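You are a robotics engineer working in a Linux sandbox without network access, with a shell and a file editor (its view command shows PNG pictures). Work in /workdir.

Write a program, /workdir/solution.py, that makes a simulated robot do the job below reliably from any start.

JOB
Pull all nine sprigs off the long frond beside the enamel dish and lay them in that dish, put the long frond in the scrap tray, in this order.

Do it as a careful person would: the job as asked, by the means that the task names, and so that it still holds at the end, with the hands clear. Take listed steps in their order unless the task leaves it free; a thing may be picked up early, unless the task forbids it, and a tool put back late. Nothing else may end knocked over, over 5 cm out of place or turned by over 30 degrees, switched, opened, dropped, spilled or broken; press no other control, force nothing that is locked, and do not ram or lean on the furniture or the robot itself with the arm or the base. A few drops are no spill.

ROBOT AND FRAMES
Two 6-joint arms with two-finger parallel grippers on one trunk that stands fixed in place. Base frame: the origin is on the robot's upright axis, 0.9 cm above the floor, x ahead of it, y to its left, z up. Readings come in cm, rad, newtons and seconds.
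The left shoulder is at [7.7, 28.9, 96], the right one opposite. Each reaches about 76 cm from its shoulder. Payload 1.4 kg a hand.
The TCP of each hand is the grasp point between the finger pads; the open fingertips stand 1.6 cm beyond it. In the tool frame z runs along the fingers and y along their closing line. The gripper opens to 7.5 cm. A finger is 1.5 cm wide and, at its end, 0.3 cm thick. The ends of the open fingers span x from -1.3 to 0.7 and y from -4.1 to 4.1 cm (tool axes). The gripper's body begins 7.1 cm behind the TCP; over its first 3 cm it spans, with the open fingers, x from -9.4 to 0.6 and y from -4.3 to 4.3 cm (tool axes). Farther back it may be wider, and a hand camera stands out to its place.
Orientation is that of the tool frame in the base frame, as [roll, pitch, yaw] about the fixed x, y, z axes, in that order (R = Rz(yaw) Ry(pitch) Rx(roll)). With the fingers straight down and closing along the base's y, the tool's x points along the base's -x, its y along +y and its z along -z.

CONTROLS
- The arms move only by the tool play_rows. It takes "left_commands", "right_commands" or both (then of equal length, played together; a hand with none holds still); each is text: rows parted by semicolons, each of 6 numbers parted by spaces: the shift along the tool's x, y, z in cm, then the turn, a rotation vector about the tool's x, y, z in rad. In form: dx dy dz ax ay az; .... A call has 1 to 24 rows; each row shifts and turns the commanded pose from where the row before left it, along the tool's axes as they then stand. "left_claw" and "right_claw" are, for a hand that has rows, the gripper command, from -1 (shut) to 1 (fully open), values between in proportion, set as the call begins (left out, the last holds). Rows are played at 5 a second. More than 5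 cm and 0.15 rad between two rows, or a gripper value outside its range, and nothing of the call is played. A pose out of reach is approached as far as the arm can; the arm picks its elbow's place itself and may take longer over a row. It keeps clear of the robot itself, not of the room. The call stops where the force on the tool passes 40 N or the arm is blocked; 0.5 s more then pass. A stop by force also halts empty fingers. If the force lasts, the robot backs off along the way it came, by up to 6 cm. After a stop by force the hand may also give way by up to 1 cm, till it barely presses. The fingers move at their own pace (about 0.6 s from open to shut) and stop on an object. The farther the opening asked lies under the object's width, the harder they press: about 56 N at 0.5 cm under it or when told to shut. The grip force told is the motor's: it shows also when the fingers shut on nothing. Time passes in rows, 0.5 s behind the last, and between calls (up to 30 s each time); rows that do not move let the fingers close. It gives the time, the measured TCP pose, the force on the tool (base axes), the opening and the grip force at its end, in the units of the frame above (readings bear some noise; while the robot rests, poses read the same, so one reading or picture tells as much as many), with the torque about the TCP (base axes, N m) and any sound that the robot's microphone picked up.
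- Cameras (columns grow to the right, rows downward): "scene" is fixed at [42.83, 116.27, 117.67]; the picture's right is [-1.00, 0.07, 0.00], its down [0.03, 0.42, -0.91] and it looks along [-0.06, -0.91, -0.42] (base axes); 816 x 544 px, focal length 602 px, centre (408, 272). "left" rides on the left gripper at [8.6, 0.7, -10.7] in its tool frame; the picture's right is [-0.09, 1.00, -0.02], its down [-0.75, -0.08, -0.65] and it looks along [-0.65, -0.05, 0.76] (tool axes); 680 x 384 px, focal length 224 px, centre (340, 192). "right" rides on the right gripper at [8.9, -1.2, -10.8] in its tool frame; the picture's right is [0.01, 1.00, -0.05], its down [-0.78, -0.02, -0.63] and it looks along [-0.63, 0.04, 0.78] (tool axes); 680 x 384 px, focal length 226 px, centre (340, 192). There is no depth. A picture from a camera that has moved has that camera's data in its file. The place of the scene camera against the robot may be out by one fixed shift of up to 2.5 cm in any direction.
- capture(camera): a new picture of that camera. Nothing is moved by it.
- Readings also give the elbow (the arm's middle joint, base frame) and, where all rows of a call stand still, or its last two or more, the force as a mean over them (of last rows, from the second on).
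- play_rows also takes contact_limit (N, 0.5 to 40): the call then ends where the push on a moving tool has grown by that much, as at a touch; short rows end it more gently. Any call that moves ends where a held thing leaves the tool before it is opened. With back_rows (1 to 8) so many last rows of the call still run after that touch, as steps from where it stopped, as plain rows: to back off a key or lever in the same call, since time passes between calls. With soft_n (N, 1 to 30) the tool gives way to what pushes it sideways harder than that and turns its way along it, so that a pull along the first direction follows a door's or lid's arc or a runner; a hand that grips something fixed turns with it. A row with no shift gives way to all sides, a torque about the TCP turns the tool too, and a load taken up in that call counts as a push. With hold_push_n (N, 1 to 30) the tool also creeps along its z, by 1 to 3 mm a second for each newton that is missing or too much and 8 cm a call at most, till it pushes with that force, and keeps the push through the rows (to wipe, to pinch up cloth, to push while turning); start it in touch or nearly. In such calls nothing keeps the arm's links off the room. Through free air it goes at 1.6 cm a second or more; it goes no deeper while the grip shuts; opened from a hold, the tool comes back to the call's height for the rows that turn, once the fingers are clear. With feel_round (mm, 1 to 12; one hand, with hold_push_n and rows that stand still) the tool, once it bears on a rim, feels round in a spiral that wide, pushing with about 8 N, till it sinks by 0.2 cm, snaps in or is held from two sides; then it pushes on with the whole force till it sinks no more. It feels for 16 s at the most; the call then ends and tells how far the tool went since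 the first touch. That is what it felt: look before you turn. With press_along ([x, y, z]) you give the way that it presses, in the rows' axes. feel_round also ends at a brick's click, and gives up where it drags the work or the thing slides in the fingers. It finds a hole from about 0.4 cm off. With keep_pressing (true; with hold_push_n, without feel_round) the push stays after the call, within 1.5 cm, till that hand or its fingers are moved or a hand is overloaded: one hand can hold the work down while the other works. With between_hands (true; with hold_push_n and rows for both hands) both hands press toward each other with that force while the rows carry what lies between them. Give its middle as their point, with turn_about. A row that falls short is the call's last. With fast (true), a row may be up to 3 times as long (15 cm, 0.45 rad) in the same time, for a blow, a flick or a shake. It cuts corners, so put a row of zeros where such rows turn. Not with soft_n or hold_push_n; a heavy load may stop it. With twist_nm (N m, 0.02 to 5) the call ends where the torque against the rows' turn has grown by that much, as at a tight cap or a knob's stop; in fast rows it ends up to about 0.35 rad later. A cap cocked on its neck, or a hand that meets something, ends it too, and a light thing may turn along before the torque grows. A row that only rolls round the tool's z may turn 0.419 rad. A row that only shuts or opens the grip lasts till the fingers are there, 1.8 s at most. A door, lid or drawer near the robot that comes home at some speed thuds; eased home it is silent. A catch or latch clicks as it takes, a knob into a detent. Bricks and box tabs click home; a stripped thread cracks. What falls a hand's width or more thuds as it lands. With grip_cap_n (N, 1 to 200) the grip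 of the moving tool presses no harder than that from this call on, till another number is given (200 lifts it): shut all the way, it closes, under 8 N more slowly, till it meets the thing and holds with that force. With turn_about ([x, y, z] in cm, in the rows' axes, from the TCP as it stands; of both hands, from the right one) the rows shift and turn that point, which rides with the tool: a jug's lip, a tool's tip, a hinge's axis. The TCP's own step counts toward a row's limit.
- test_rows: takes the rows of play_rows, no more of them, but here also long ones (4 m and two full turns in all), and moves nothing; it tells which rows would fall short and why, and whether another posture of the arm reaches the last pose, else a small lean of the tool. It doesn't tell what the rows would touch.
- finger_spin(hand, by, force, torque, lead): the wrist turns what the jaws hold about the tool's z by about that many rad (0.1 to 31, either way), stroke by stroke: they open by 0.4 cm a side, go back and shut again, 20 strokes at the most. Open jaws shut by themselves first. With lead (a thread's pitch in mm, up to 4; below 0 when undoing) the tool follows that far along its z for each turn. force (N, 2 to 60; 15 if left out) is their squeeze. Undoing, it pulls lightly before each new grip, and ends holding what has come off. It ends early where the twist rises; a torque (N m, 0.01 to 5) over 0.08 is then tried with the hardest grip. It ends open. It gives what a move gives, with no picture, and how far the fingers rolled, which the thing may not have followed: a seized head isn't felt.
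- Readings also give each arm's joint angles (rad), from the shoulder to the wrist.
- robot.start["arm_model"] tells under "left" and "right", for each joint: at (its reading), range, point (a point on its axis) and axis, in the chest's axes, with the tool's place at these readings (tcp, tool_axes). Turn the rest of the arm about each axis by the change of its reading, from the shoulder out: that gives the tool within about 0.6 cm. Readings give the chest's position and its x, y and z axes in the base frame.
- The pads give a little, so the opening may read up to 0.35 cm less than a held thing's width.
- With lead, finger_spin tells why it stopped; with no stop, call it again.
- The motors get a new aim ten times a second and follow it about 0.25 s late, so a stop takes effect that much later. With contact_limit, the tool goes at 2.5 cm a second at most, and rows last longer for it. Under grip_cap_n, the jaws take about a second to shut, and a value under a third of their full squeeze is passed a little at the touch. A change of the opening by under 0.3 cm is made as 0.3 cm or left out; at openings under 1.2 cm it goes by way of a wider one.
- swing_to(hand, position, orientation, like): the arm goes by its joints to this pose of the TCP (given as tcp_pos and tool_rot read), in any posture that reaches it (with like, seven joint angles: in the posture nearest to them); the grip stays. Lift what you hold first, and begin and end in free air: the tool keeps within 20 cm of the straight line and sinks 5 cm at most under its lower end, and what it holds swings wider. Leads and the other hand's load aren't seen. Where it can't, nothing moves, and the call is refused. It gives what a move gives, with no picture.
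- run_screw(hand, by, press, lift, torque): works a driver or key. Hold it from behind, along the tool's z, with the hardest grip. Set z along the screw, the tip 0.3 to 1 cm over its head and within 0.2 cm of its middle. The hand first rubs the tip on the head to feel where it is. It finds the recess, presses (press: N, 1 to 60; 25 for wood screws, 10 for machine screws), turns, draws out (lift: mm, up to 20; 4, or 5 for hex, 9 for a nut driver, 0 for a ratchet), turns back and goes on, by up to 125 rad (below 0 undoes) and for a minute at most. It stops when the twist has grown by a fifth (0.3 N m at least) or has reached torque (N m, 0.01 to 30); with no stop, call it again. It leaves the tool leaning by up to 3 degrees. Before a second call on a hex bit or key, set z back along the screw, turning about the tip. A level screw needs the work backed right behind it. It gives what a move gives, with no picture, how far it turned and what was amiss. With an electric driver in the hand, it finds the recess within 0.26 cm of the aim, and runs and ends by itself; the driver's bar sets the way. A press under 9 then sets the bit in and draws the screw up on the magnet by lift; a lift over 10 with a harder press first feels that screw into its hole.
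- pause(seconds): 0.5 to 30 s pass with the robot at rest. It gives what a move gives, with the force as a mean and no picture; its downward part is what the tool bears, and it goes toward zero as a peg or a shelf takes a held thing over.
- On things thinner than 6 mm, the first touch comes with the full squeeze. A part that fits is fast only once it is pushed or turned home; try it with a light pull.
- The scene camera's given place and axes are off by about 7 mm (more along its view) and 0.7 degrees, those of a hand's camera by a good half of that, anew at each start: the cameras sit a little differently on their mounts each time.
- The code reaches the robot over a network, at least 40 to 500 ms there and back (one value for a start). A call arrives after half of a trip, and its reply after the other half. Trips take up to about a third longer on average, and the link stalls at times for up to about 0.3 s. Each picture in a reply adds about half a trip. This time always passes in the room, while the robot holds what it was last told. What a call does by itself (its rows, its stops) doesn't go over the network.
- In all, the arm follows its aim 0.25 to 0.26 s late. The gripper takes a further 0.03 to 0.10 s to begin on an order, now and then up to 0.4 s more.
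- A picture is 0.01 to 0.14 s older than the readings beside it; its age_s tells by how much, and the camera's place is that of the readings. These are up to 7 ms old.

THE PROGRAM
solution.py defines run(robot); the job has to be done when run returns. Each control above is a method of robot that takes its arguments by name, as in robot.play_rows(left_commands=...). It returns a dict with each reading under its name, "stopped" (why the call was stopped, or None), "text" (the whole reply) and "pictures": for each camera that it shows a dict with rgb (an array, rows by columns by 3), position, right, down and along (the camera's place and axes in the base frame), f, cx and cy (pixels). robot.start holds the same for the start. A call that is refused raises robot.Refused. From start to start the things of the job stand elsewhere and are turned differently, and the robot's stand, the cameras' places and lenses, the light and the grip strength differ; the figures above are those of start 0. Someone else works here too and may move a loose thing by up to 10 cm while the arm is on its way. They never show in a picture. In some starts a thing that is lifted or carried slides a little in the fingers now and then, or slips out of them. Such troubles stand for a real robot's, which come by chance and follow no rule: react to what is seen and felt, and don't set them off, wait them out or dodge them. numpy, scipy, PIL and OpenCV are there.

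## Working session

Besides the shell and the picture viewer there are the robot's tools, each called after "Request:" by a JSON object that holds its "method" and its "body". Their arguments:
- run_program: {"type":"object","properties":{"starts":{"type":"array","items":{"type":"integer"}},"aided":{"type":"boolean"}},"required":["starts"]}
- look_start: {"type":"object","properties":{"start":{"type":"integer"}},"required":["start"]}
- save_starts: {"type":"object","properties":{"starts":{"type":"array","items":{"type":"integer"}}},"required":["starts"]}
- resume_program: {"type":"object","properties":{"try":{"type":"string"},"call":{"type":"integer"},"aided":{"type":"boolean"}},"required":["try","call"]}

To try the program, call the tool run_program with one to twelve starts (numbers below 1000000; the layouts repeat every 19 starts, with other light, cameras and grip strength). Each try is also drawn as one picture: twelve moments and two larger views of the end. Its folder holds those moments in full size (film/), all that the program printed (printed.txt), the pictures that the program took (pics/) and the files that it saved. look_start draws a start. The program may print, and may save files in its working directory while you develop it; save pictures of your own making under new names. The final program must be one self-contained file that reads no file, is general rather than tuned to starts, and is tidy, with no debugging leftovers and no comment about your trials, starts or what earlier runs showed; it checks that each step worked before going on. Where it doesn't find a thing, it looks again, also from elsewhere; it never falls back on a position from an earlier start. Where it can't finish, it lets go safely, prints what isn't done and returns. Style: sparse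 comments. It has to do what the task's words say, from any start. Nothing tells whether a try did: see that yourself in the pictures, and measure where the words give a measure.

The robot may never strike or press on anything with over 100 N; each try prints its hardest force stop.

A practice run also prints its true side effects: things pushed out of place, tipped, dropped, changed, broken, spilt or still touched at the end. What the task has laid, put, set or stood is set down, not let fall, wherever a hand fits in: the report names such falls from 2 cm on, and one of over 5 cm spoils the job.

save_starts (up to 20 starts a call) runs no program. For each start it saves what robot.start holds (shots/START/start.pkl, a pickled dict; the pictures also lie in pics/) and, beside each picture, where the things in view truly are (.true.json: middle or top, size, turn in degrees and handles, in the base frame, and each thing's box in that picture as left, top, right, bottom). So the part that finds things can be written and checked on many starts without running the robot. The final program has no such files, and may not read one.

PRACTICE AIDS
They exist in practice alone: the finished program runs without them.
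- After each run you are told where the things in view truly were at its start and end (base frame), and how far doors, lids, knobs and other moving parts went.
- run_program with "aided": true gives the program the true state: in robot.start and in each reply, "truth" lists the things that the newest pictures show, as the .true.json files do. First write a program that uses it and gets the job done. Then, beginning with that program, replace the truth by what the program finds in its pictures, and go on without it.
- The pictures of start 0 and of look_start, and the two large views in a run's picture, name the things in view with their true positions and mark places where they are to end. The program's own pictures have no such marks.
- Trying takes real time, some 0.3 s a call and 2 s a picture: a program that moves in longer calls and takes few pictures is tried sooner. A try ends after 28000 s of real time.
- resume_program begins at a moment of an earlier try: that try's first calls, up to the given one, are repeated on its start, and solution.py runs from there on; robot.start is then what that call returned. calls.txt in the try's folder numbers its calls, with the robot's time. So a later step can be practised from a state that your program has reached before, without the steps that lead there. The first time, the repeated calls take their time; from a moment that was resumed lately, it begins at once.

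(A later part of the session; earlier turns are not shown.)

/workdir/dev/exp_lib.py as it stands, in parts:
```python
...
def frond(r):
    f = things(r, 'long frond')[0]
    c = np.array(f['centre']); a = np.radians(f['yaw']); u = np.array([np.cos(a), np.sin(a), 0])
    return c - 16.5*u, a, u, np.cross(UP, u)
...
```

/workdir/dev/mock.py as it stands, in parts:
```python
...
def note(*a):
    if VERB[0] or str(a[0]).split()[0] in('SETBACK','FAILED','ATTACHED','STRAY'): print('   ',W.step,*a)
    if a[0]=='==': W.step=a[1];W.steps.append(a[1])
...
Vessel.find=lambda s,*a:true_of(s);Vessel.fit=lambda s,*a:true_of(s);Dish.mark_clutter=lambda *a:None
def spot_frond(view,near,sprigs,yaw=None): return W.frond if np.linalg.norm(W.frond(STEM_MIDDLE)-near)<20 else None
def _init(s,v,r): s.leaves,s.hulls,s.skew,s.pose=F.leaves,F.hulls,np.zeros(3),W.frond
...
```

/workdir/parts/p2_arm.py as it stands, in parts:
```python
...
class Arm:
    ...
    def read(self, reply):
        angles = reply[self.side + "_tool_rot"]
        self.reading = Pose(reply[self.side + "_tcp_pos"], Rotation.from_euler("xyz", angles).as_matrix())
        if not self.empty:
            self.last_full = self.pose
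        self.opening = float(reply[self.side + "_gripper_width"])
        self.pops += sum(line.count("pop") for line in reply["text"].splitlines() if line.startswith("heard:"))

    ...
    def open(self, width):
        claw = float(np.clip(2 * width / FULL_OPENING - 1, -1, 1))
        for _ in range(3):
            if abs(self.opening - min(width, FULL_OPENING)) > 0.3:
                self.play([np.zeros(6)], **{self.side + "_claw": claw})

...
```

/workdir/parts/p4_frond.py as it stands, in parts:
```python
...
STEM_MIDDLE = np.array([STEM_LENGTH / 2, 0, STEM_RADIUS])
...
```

```bash
cd /workdir && python3 - <<'E'
p='/workdir/dev/mock.py';s=open(p).read()
s=s.replace("def spot_frond(view,near,sprigs,yaw=None): return W.frond if","def spot_frond(view,near,sprigs,yaw=None): note('spot',near,W.frond(STEM_MIDDLE));return W.frond if")
open(p,'w').write(s)
E
python3 dev/mock.py slip 0 -v 2>&1 | grep -B12 -m1 "wasn't found" | cut -c1-160
```

```text
    take_stem_over    line_up 0.0 [-0. -0. -0.] [-0. -0.  0.]
    take_stem_over    width 0.45
    take_stem_over == scrap_stem
    scrap_stem tray  stem 
    scrap_stem    touched True 0.20688636037797892
    scrap_stem stem 
    scrap_stem == locate_frond
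    locate_frond spot [49.4 56.3 74.1] [46.95  3.04 77.3 ]
    locate_frond spot [49.4 43.3 74.1] [46.95  3.04 77.3 ]
    locate_frond spot [49.4 69.3 74.1] [46.95  3.04 77.3 ]
    locate_frond spot [49.4 26.3 74.1] [46.95  3.04 77.3 ]
    locate_frond spot [49.4 86.3 74.1] [46.95  3.04 77.3 ]
    locate_frond SETBACK the frond wasn't found
```

Request:
{"method": "run_program", "body": {"starts": [64,76,70,68], "aided": true}}

```text
start 64: the program ran to its end; ended at 1438 s after 1047 calls; force stops 0; side effects: long sprig broken; picture: runs/015_start64/film.png
truly, at the start (base frame, cm): enamel dish middle [45.2, 17.3, 77.1], turned 102.0 degrees; leafy sprig middle [51.1, -30.1, 76.5], turned 99.0 degrees; leafy sprig middle [42.4, -32.0, 76.5], turned 99.0 degrees; leafy sprig middle [49.4, -22.8, 76.5], turned 99.0 degrees; leafy sprig middle [41.3, -24.4, 76.5], turned 99.0 degrees; leafy sprig middle [47.9, -15.2, 76.5], turned 99.0 degrees; leafy sprig middle [40.8, -16.1, 76.5], turned 99.0 degrees; leafy sprig middle [46.7, -8.6, 76.5], turned 99.0 degrees; leafy sprig middle [40.2, -9.1, 76.5], turned 99.0 degrees; leafy sprig middle [42.2, -3.7, 76.5], turned 99.0 degrees; long frond middle [45.6, -23.6, 75.9], turned 99.0 degrees; scrap tray top [40.7, 60.4, 76.0], turned 90.0 degrees
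truly, at the end (base frame, cm): enamel dish middle [45.2, 17.3, 77.1], turned 102.0 degrees; leafy sprig middle [49.9, 14.1, 76.9], turned 136.0 degrees; leafy sprig middle [41.9, 12.3, 76.9], turned 81.0 degrees; leafy sprig middle [44.8, 17.6, 76.9], turned 161.0 degrees; leafy sprig middle [48.6, 21.5, 76.9], turned 12.0 degrees; leafy sprig middle [39.6, 19.0, 76.9], turned 123.0 degrees; leafy sprig middle [44.0, 25.5, 77.1], turned 53.0 degrees; leafy sprig middle [46.3, 7.5, 76.9], turned 114.0 degrees; leafy sprig middle [48.0, 28.2, 76.9], turned 14.0 degrees; leafy sprig middle [38.7, 25.8, 76.9], turned 156.0 degrees; long frond middle [42.7, 71.5, 78.2], turned -92.0 degrees; scrap tray top [42.4, 62.9, 76.0], turned 90.0 degrees; scrap tray middle [42.4, 62.9, 77.4], turned 90.0 degrees; moringa sprig middle [63.7, 66.5, 76.9], turned 90.0 degrees; moringa sprig middle [64.7, 68.6, 78.0], turned 90.0 degrees; moringa sprig middle [65.1, 74.8, 76.9], turned 90.0 degrees
Not done: the frond isn't in the scrap tray (too many steps had to be repeated).

start 76: the program ran to its end; ended at 339 s after 249 calls; force stops 0; side effects: long sprig on the floor; long sprig on the floor; picture: runs/015_start76/film.png
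truly, at the start (base frame, cm): enamel dish middle [49.6, 9.3, 75.6], turned 96.0 degrees; leafy sprig middle [61.7, -37.3, 75.0], turned 92.0 degrees; leafy sprig middle [52.8, -38.0, 75.0], turned 92.0 degrees; leafy sprig middle [61.0, -29.8, 75.0], turned 92.0 degrees; leafy sprig middle [52.7, -30.3, 75.0], turned 92.0 degrees; leafy sprig middle [60.4, -22.0, 75.0], turned 92.0 degrees; leafy sprig middle [53.3, -22.0, 75.0], turned 92.0 degrees; leafy sprig middle [60.1, -15.4, 75.0], turned 92.0 degrees; leafy sprig middle [53.6, -15.0, 75.0], turned 92.0 degrees; leafy sprig middle [56.2, -9.9, 75.0], turned 92.0 degrees; long frond middle [57.1, -30.1, 74.4], turned 92.0 degrees; scrap tray top [49.4, 56.3, 74.5], turned 103.0 degrees
truly, at the end (base frame, cm): enamel dish middle [49.5, 9.3, 75.6], turned 96.0 degrees; leafy sprig middle [52.0, -18.8, 75.0], turned 137.0 degrees; leafy sprig middle [46.3, -25.7, 75.0], turned 137.0 degrees; leafy sprig middle [46.1, -14.1, 75.0], turned 137.0 degrees; leafy sprig middle [29.0, -41.3, 1.6], turned -21.0 degrees; leafy sprig middle [20.3, 50.4, 0.0], turned 19.0 degrees; leafy sprig middle [54.1, 16.9, 76.5], turned 49.0 degrees; leafy sprig middle [47.0, 17.9, 76.5], turned 130.0 degrees; leafy sprig middle [51.3, 20.5, 75.4], turned 152.0 degrees; leafy sprig middle [43.6, 18.8, 75.4], turned 160.0 degrees; long frond middle [43.6, -17.1, 74.4], turned 137.0 degrees; scrap tray top [49.4, 56.3, 74.5], turned 103.0 degrees; large steel basin middle [90.9, -9.8, 81.5], turned 106.0 degrees
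Not done: not all sprigs are in the dish, and the frond isn't in the scrap tray (the frond isn't where it was expected).

start 70: the program ran to its end; ended at 651 s after 457 calls; force stops 0; side effects: long sprig was dropped, not set down; picture: runs/015_start70/film.png
truly, at the start (base frame, cm): enamel dish middle [41.7, 14.6, 76.4], turned 98.0 degrees; leafy sprig middle [43.4, -33.2, 75.8], turned 62.0 degrees; leafy sprig middle [35.3, -29.3, 75.8], turned 62.0 degrees; leafy sprig middle [46.6, -26.3, 75.8], turned 62.0 degrees; leafy sprig middle [39.1, -22.7, 75.8], turned 62.0 degrees; leafy sprig middle [49.9, -19.3, 75.8], turned 62.0 degrees; leafy sprig middle [43.8, -15.8, 75.8], turned 62.0 degrees; leafy sprig middle [53.0, -13.4, 75.8], turned 62.0 degrees; leafy sprig middle [47.6, -9.9, 75.8], turned 62.0 degrees; leafy sprig middle [52.4, -6.7, 75.8], turned 62.0 degrees; long frond middle [43.0, -24.6, 75.2], turned 62.0 degrees; scrap tray top [40.2, 57.1, 75.3], turned 82.0 degrees; steel bowl middle [69.6, 28.5, 81.4], turned 81.0 degrees
truly, at the end (base frame, cm): enamel dish middle [41.8, 14.6, 76.4], turned 97.0 degrees; leafy sprig middle [37.2, 12.9, 76.2], turned -69.0 degrees; leafy sprig middle [42.5, 16.8, 76.2], turned 33.0 degrees; leafy sprig middle [37.7, 19.5, 76.4], turned 127.0 degrees; leafy sprig middle [45.8, 21.3, 76.2], turned 28.0 degrees; leafy sprig middle [47.7, 8.1, 76.2], turned 156.0 degrees; leafy sprig middle [42.5, 24.8, 76.2], turned -13.0 degrees; leafy sprig middle [41.6, 9.4, 76.2], turned -67.0 degrees; leafy sprig middle [45.5, 4.1, 76.2], turned 99.0 degrees; leafy sprig middle [35.4, 24.2, 76.2], turned 152.0 degrees; long frond middle [41.5, 60.1, 75.6], turned -98.0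 degrees; scrap tray top [40.2, 58.4, 75.3], turned 82.0 degrees; scrap tray middle [40.2, 58.4, 76.6], turned 82.0 degrees; moringa sprig middle [57.2, 65.4, 76.2], turned 94.0 degrees; moringa sprig middle [58.0, 67.6, 77.3], turned 94.0 degrees; moringa sprig middle [62.2, 63.4, 77.7], turned 94.0 degrees

start 68: the program ran to its end; ended at 582 s after 429 calls; force stops 0; side effects: scrap tray was pushed out of place; picture: runs/015_start68/film.png
truly, at the start (base frame, cm): enamel dish middle [51.4, 29.6, 76.5], turned 93.0 degrees; leafy sprig middle [61.7, -18.7, 75.9], turned 110.0 degrees; leafy sprig middle [53.4, -22.2, 75.9], turned 110.0 degrees; leafy sprig middle [58.6, -11.8, 75.9], turned 110.0 degrees; leafy sprig middle [51.0, -15.0, 75.9], turned 110.0 degrees; leafy sprig middle [55.6, -4.7, 75.9], turned 110.0 degrees; leafy sprig middle [48.9, -6.9, 75.9], turned 110.0 degrees; leafy sprig middle [53.3, 1.5, 75.9], turned 110.0 degrees; leafy sprig middle [47.0, -0.2, 75.9], turned 110.0 degrees; leafy sprig middle [47.9, 5.6, 75.9], turned 110.0 degrees; long frond middle [55.0, -13.4, 75.3], turned 110.0 degrees; scrap tray top [53.1, 65.9, 75.4], turned 92.0 degrees
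truly, at the end (base frame, cm): enamel dish middle [51.6, 29.7, 76.5], turned 93.0 degrees; leafy sprig middle [51.4, 18.1, 77.4], turned 84.0 degrees; leafy sprig middle [52.1, 26.5, 76.3], turned 53.0 degrees; leafy sprig middle [46.5, 29.1, 76.3], turned -177.0 degrees; leafy sprig middle [56.2, 30.7, 76.5], turned 13.0 degrees; leafy sprig middle [45.6, 34.8, 76.3], turned 5.0 degrees; leafy sprig middle [53.0, 35.6, 76.7], turned 96.0 degrees; leafy sprig middle [50.8, 40.4, 77.3], turned 114.0 degrees; leafy sprig middle [55.5, 41.0, 76.2], turned 162.0 degrees; leafy sprig middle [46.5, 39.8, 76.3], turned 165.0 degrees; long frond middle [53.6, 74.3, 75.7], turned -91.0 degrees; scrap tray top [52.7, 72.5, 75.4], turned 92.0 degrees; scrap tray middle [52.7, 72.5, 76.8], turned 92.0 degrees; moringa sprig middle [66.7, 75.6, 76.3], turned 96.0 degrees; moringa sprig middle [67.5, 77.8, 77.4], turned 96.0 degrees; moringa sprig middle [69.6, 80.6, 78.1], turned 96.0 degrees
```

```bash
cd /workdir; ls; ls parts dev; wc -l parts/*; ls -d */ | head -50; ls runs 2>/dev/null | tail
```

```text
dev
old
parts
pics
runs
shots
solution.py
start0
v
dev:
base.py
build.py
dense.py
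e1.py
e2.py
e3.py
e4.py
e5.py
e6.py
e7.py
env.py
ev.py
exp_lib.py
hdr.py
lag.py
mock.py
mont.py
reach.py
rect.py
see.py
sfm.py
t1.py
t10.py
t11.py
t12.py
t13.py
t14.py
t2.py
t3.py
t4.py
t5.py
t6.py
t7.py
t8.py
t9.py
top.py
wrap.py

parts:
p1_geom.py
p2_arm.py
p3_vessel.py
p4_frond.py
p5_plan.py
p6_job.py
  212 parts/p1_geom.py
  211 parts/p2_arm.py
  215 parts/p3_vessel.py
  268 parts/p4_frond.py
  192 parts/p5_plan.py
  482 parts/p6_job.py
 1580 total
dev/
old/
parts/
pics/
runs/
shots/
start0/
v/
013_start3
013_start9
014_start45
014_start49
014_start51
014_start57
015_start64
015_start68
015_start70
015_start76
```

```bash
cd /workdir; cat parts/p1_geom.py parts/p2_arm.py
```

```text
"""Pull the sprigs off the frond, lay them in the enamel dish, put the stem in the scrap tray.

The right hand learns the frond's shape from several pictures and holds it by its butt just
over the dish. The left hand lines up on one sprig after another by its own camera, pulls it
off and lays it down; then it takes the bare stem over. Lengths are in cm, angles in rad.
"""
import contextlib
import itertools

import cv2
import numpy as np
from scipy import ndimage
from scipy.optimize import least_squares
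from scipy.spatial.transform import Rotation

UP = np.array([0.0, 0.0, 1.0])
FINGERS_DOWN = np.diag([-1.0, 1.0, -1.0])
FULL_OPENING = 7.5
FINGERTIP = np.array([0.0, 0.0, 1.6])


class Setback(Exception):
    """A step did not work out."""


# ---------------------------------------------------------------- geometry

def unit(v):
    v = np.asarray(v, float)
    return v / (np.linalg.norm(v, axis=-1, keepdims=True) + 1e-12)


def dot(a, b):
    return (a * b).sum(-1)


def wrap(angle):
    return (angle + np.pi) % (2 * np.pi) - np.pi


def heading(angle):
    return np.array([np.cos(angle), np.sin(angle), 0.0])


def rot(vector):
    return cv2.Rodrigues(np.array(vector, float))[0]


def rotvec(matrix):
    return Rotation.from_matrix(matrix).as_rotvec()


def lifted(xy, z=0.0):
    xy = np.asarray(xy, float)
    return np.concatenate([xy, np.full(xy.shape[:-1] + (1,), z)], -1)


def convex(xy):
    return cv2.convexHull(np.float32(xy))[:, 0].astype(float)


def plane_grid(x_range, y_range, per_cm, z=0.0):
    x, y = np.meshgrid(np.arange(*x_range, 1 / per_cm), np.arange(*y_range, 1 / per_cm))
    return np.dstack([x, y, np.full_like(x, z)])


def blur(image, sigma):
    return cv2.GaussianBlur(np.float32(image), (0, 0), sigma)


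def disc(radius):
    return cv2.getStructuringElement(cv2.MORPH_ELLIPSE, (2 * int(round(radius)) + 1,) * 2)


def softened(residuals, scale):
    return residuals / np.sqrt(1 + (residuals / scale) ** 2)


class Pose:
    def __init__(self, p=(0.0, 0.0, 0.0), R=np.eye(3)):
        self.p, self.R = np.array(p, float), np.array(R, float)

    @staticmethod
    def level(p, yaw):
        return Pose(p, rot(yaw * UP))

    def __call__(self, points):
        return np.asarray(points, float) @ self.R.T + self.p

    def __matmul__(self, other):
        return Pose(self(other.p), self.R @ other.R)

    @property
    def inverse(self):
        return Pose(-self.p @ self.R, self.R.T)

    @property
    def yaw(self):
        return np.arctan2(self.R[1, 0], self.R[0, 0])

    def shifted(self, by):
        return Pose(self.p + by, self.R)

    def turned(self, vector, about):
        turn = rot(vector)
        return Pose(about + turn @ (self.p - about), turn @ self.R)


def hand_at(tips, yaw, lean=0.0, side_lean=0.0):
    """Tool pose with the fingertips at a point and the camera looking toward yaw."""
    R = rot(yaw * UP) @ rot([side_lean, 0, 0]) @ rot([0, -lean, 0]) @ FINGERS_DOWN
    return Pose(tips - R @ FINGERTIP, R)


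def hand_yaw(tool):
    return np.arctan2(-tool.R[1, 0] - tool.R[0, 1], tool.R[1, 1] - tool.R[0, 0])


def hand_path(start, goal, step, turn):
    """Poses along a straight line; the hand turns by way of facing ahead, as its wrist needs."""
    yaws = hand_yaw(start), hand_yaw(goal)
    first, last = (rot(-yaw * UP) @ pose.R for yaw, pose in zip(yaws, (start, goal)))
    tilt = rotvec(first.T @ last)
    angle = np.linalg.norm(first @ tilt + (yaws[1] - yaws[0]) * UP)
    count = int(np.ceil(max(np.linalg.norm(goal.p - start.p) / step, angle / turn, 1)))
    return [Pose(start.p + part * (goal.p - start.p), rot(yaw * UP) @ first @ rot(part * tilt))
            for part, yaw in zip(np.linspace(0, 1, count + 1), np.linspace(*yaws, count + 1))]


class HandShape:
    """Boxes in the tool frame round the fingers, body, wrist and camera."""

    def __init__(self, opening):
        half = opening / 2
        boxes = np.array([
            [-3.0, 0.7, half + 0.9, -1.2, 1.0], [-6.0, 0.7, min(half + 2.0, 4.8), -4.0, -1.2],
            [-8.5, 0.7, min(half + 3.0, 4.8), -7.1, -4.0], [-9.5, 0.7, 4.6, -10.2, -7.1],
            [-8.0, -0.8, 3.6, -15.0, -10.2], [-10.0, 1.2, 5.6, -28.0, -15.0],
            [7.0, 10.6, 2.6, -12.6, -9.0], [0.0, 7.0, 1.2, -12.5, -10.0]])
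        self.low = np.c_[boxes[:, 0], -boxes[:, 2], boxes[:, 3]]
        self.high = np.c_[boxes[:, 1], boxes[:, 2], boxes[:, 4]]
        parts = np.array(list(itertools.product((0, 0.5, 1), repeat=3)))
        self.points = (self.low[:, None] + parts * (self.high - self.low)[:, None]).reshape(-1, 3)

    def distance(self, tool, points):
        local = tool.inverse(points)[:, None]
        outside = np.maximum(self.low - local, local - self.high)
        inside = np.minimum(outside.max(-1), 0)
        return (np.linalg.norm(np.maximum(outside, 0), axis=-1) + inside).min()


class Chain:
    """Closed-form inverse kinematics of one arm."""

    LEAST_ELBOW = 0.70

    def __init__(self, start, side):
        model = start["arm_model"][side]
        chest = Pose(start["chest position"], np.array(start["chest axes"]).T)
        limits = np.array(model["range"], float)
        free = limits[:, 1] > limits[:, 0]
        self.low, self.high = limits[free].T.copy()
        self.low[2] = self.LEAST_ELBOW
        points = chest(model["point"])[free]
        axes = (np.array(model["axis"], float) @ chest.R.T)[free]
        tool = chest @ Pose(model["tcp"], np.array(model["tool_axes"]).T)
        wrist = points[5] + axes[5] * dot(points[4] - points[5], axes[5])
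        self.base = np.r_[points[0, :2], points[1, 2]]
        self.offset = np.linalg.norm(points[1] - self.base)
        self.links = np.linalg.norm(np.diff(np.vstack([points[1:4], wrist]), axis=0), axis=1)
        self.wrist = tool.inverse(wrist)
        _, _, pitch, _, sway = self.wrist_frame(tool.p, tool.R)
        self.signs = np.sign(dot(axes, np.array([UP, pitch, pitch, pitch, sway, -tool.R[:, 2]])))
        self.zero = 0.0
        self.zero = np.array(model["at"], float)[free] - self.joints(tool.p, tool.R)

    def wrist_frame(self, p, R):
        wrist = p + R @ self.wrist - self.base
        radial = unit(wrist * [1, 1, 0])
        pitch = np.cross(UP, radial)
        link = unit(R[..., 2] - pitch * dot(R[..., 2], pitch)[..., None])
        return wrist, radial, pitch, link, np.cross(link, pitch)

    def joints(self, p, R):
        wrist, radial, pitch, link, sway = self.wrist_frame(p, R)
        upper, fore, last = self.links
        end = wrist - last * link
        out, up = dot(end, radial) - self.offset, end[..., 2]
        cosine = (out ** 2 + up ** 2 - upper ** 2 - fore ** 2) / (2 * upper * fore)
        elbow = np.arccos(np.clip(cosine, -1, 1)) - np.maximum(cosine - 1, 0)
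        shoulder = np.arctan2(out, up) - np.arctan2(fore * np.sin(elbow), upper + fore * np.cos(elbow))
        return self.zero + self.signs * np.stack([
            np.arctan2(radial[..., 1], radial[..., 0]), shoulder, elbow,
            np.pi - np.arctan2(dot(link, radial), -link[..., 2]) - shoulder - elbow,
            np.arcsin(np.clip(dot(R[..., 2], pitch), -1, 1)),
            np.arctan2(-dot(sway, R[..., 1]), -dot(sway, R[..., 0]))], -1)

    def slack(self, p, R):
        """Angle left to the nearest joint limit; below zero the pose is out of reach."""
        q = self.joints(p, R)
        return np.minimum(q - self.low, self.high - q).min(-1)

    def drawn_in(self, pose):
        """The pose itself, or the nearest one toward the shoulder that is within reach."""
        spots = pose.p + np.outer(np.arange(0, 16, 0.2), unit((self.base - pose.p) * [1, 1, 0]))
        return Pose(spots[(self.slack(spots, pose.R) > 0).argmax()], pose.R)

    def wrist_axes(self, tool):
        _, _, pitch, _, sway = self.wrist_frame(tool.p, tool.R)
        return np.array([pitch, sway, tool.R[:, 2]])


# ---------------------------------------------------------------- robot

MOST_ROWS = 24


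def stated_camera(picture):
    axes = np.array([picture[name] for name in ("right", "down", "along")], float).T
    return Pose(picture["position"], Rotation.from_matrix(axes).as_matrix())


class View:
    """One picture with its camera, and colour measures balanced on the grey gripper."""

    def __init__(self, picture, camera, tool, opening, wrist_axes):
        self.picture, self.camera, self.tool = picture, camera, tool
        self.opening, self.wrist_axes = opening, wrist_axes
        self.f = float(picture["f"])
        self.centre = np.array([picture["cx"], picture["cy"]], float) - 0.5
        self.rgb = np.asarray(picture["rgb"])  #dbg
        logs = np.log(blur(picture["rgb"], 0.6) + 8)
        self.light = logs @ np.float32([0.4, 0.4, 0.2])
        body = tool(plane_grid((-8.6, -7.4), (-2.5, 2.5), 4, 0.3)[..., ::-1])
        grey = np.nanmedian(self.sample(logs, body).reshape(-1, 3), 0)
        logs -= grey
        self.green = logs @ np.float32([-0.75, 1, -0.25])
        self.blue = logs @ np.float32([-0.6, -0.4, 1])
        self.leaf = np.clip((self.green - 0.08) / 0.26, 0, 1)
        ridge = cv2.morphologyEx(blur(self.green, 0.8), cv2.MORPH_TOPHAT, disc(9))
        self.stalk = np.clip((ridge - 0.04) / 0.08, 0, 1) * (cv2.dilate(self.green, disc(2)) < 0.29)
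        self.clutter = np.zeros(self.leaf.shape, bool)
        dull = (np.abs(blur(self.green, 1)) < 0.12) & (np.abs(blur(self.blue, 1)) < 0.13)
        self.light -= grey.mean()
        dull &= self.light < 0.45
        self.hidden = cv2.morphologyEx(np.uint8(dull), cv2.MORPH_OPEN, disc(1)) & self.hand_outline()

    def hand_outline(self):
        mask = np.zeros(self.light.shape, np.uint8)
        half = self.opening / 2
        parts = [list(itertools.product((-9.5, 1.0), (-6, 6), (-11.5, -6.6)))]
        for side in (-1, 1):
            ends = itertools.product((-1.6, 1.1), (side * (half - 0.5), side * (half + 0.9)), (2.1,))
            roots = itertools.product((-9.5, 1.1), (side * (half - 0.5), side * (half + 4)), (-7.1,))
            parts.append(list(ends) + list(roots))
        for corners in parts:
            cv2.fillConvexPoly(mask, np.int32(convex(self.pixels(self.tool(corners)))), 1)
        return mask

    def pixels(self, points):
        local = self.camera.inverse(points)
        return self.centre + self.f * local[..., :2] / np.maximum(local[..., 2:], 0.05)

    def rays(self, pixels):
        return unit(lifted((pixels - self.centre) / self.f, 1.0) @ self.camera.R.T)

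    def sample(self, image, points):
        """The image at a grid of points in the room; nan outside the picture."""
        return cv2.remap(np.float32(image), np.float32(self.pixels(points)), None,
                         cv2.INTER_LINEAR, borderValue=(np.nan,) * 4)

    def unhidden(self, image, margin=1):
        return np.where(cv2.dilate(self.hidden, disc(margin)) > 0, np.nan, image)

    def uncluttered(self, image, margin=1):
        return np.where(self.clutter, np.nan, self.unhidden(image, margin))


class Arm:
    """Moves one arm in poses that allow for the measured skew of its wrist."""

    def __init__(self, robot, side):
        self.robot, self.side, self.other = robot, side, None
        self.chain = Chain(robot.start, side)
        self.skew = np.zeros(3)
        self.camera_shift = np.zeros(3)
        self.pops, self.opening, self.last_full = 0, FULL_OPENING, None
        self.read(robot.start)
        self.command = self.reading
        self.mount = self.reading.inverse @ stated_camera(robot.start["pictures"][side])

    def read(self, reply):
        angles = reply[self.side + "_tool_rot"]
        self.reading = Pose(reply[self.side + "_tcp_pos"], Rotation.from_euler("xyz", angles).as_matrix())
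        if not self.empty:
            self.last_full = self.pose
        self.opening = float(reply[self.side + "_gripper_width"])
        self.pops += sum(line.count("pop") for line in reply["text"].splitlines() if line.startswith("heard:"))

    def skewed(self, pose, way=1):
        return pose.turned(way * self.skew @ self.chain.wrist_axes(pose), pose.p)

    @property
    def pose(self):
        return self.skewed(self.reading)

    @property
    def empty(self):
        return self.opening < 0.1

    @property
    def aim(self):
        return self.skewed(self.command)

    def slack(self, pose):
        pose = self.skewed(pose, -1)
        return float(self.chain.slack(pose.p, pose.R))

    def bearing(self, spot):
        return np.arctan2(spot[1] - self.chain.base[1], spot[0] - self.chain.base[0])

    def play(self, rows, **options):
        text = "; ".join(" ".join(f"{value:.5f}" for value in row) for row in rows)
        reply = self.robot.play_rows(**{self.side + "_commands": text}, **options)
        self.read(reply)
        self.other.read(reply)
        if reply["stopped"]:
            self.command = self.reading
            raise Setback(f"the {self.side} arm stopped: {reply['stopped']}")

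    def move(self, pose, speed=16.0):
        line = hand_path(self.command, self.skewed(pose, -1), speed / 5, min(0.13, 0.012 * speed))
        path = line[:1]
        for waypoint in line[1:]:
            path += hand_path(path[-1], self.chain.drawn_in(waypoint), 4.5, 0.145)[1:]
        for first in range(0, len(path) - 1, MOST_ROWS):
            part = path[first:first + MOST_ROWS + 1]
            self.play([np.r_[(b.p - a.p) @ a.R, rotvec(a.R.T @ b.R)] for a, b in itertools.pairwise(part)])
            self.command = part[-1]
        if np.linalg.norm(self.reading.p - self.command.p) > 1.3: note("     SHORT", self.side, self.reading.p - self.command.p, self.slack(pose))  #dbg

    def shift(self, by, speed=6.0):
        self.move(self.aim.shifted(by), speed)

    def settle(self, pose, speed=6.0, within=0.12, tries=3):
        """Go to a pose and work off the lag that the joints' friction leaves."""
        if np.linalg.norm(pose.p - self.pose.p) > 1.5:
            self.move(pose.shifted(0.25 * UP * (pose.p[2] > self.pose.p[2] - 1)), speed)
        for attempt in range(tries):
            miss = pose.p - self.pose.p
            turn = np.linalg.norm(rotvec(self.aim.R.T @ pose.R))
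            if np.abs(miss).max() < within and turn < 0.015:
                break
            lead = np.clip(self.aim.p + miss * (0.8 if attempt > 1 else 1) - pose.p, -1.3, 1.3)
            self.move(pose.shifted(lead), speed)

    def touch_down(self, deepest):
        """Sink in small steps till the hand stops following, then take the push off."""
        held_up = 0
        while self.command.p[2] > deepest - 1.2 and held_up < 2:
            before = self.reading.p[2]
            self.shift(-0.25 * UP)
            stuck = before - self.reading.p[2] < 0.07 and self.reading.p[2] - self.command.p[2] > 0.3
            held_up = held_up + 1 if stuck else 0
        self.shift((self.reading.p[2] - self.command.p[2] - 0.15) * UP)
        note("   touched", held_up == 2, self.reading.p[2] - deepest)  #dbg

    def park(self, height):
        pose = hand_at(lifted(self.chain.base[:2] * [1, 1.3] + [28, 0], height), 0)
        if np.linalg.norm(pose.p - self.pose.p) > 3:
            self.move(pose)

    def open(self, width):
        claw = float(np.clip(2 * width / FULL_OPENING - 1, -1, 1))
        for _ in range(3):
            if abs(self.opening - min(width, FULL_OPENING)) > 0.3:
                self.play([np.zeros(6)], **{self.side + "_claw": claw})

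    def grip(self, force):
        for _ in range(4):
            before = self.opening
            self.play([np.zeros(6)] * 2, grip_cap_n=force, **{self.side + "_claw": -1})
            if abs(self.opening - before) < 0.12:
                break
        return self.opening

    def look(self):
        return self.view(self.robot.capture(camera=self.side)["pictures"][self.side])

    def calibrate(self, views):
        """Put the camera's mount right by the fingertips; gives the views anew."""
        shift = fingertip_shift(views)
        if shift is None or np.abs(self.camera_shift + shift).max() > 2:
            raise Setback(f"the {self.side} fingertips weren't made out")
        self.camera_shift = self.camera_shift + shift
        note("   camera shift", self.side, self.camera_shift)  #dbg
        return [self.view(view.picture) for view in views]

    def view(self, picture):
        self.reading = stated_camera(picture) @ self.mount.inverse
        tool = self.pose
        camera = tool @ self.mount.shifted(self.camera_shift)
        return View(picture, camera, tool, self.opening, self.chain.wrist_axes(tool))

    def viewpoint(self, spot, yaw, height, ahead=0.35):
        """A reachable pose whose camera, that high over a spot, sees it that far off the tool's z."""
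        bearing = self.bearing(spot)
        yaw = bearing + np.clip(wrap(yaw - bearing), -1.8, 1.8)
        for lean in np.arange(-0.15, 1.0, 0.05):
            R = rot(lean * heading(bearing - np.pi / 2)) @ rot(yaw * UP) @ FINGERS_DOWN
            ray = R @ [-np.sin(ahead), 0, np.cos(ahead)]
            pose = Pose(spot + ray * height / ray[2] - R @ [8.8, 0, -10.8], R)
            if self.slack(pose) > 0.06:
                return pose
        return None

    def look_at(self, spot, yaw, height, ahead=0.35):
        pose = self.viewpoint(np.asarray(spot, float), yaw, height, ahead)
        if pose is not None:
            self.move(pose)
        return self.look()
```

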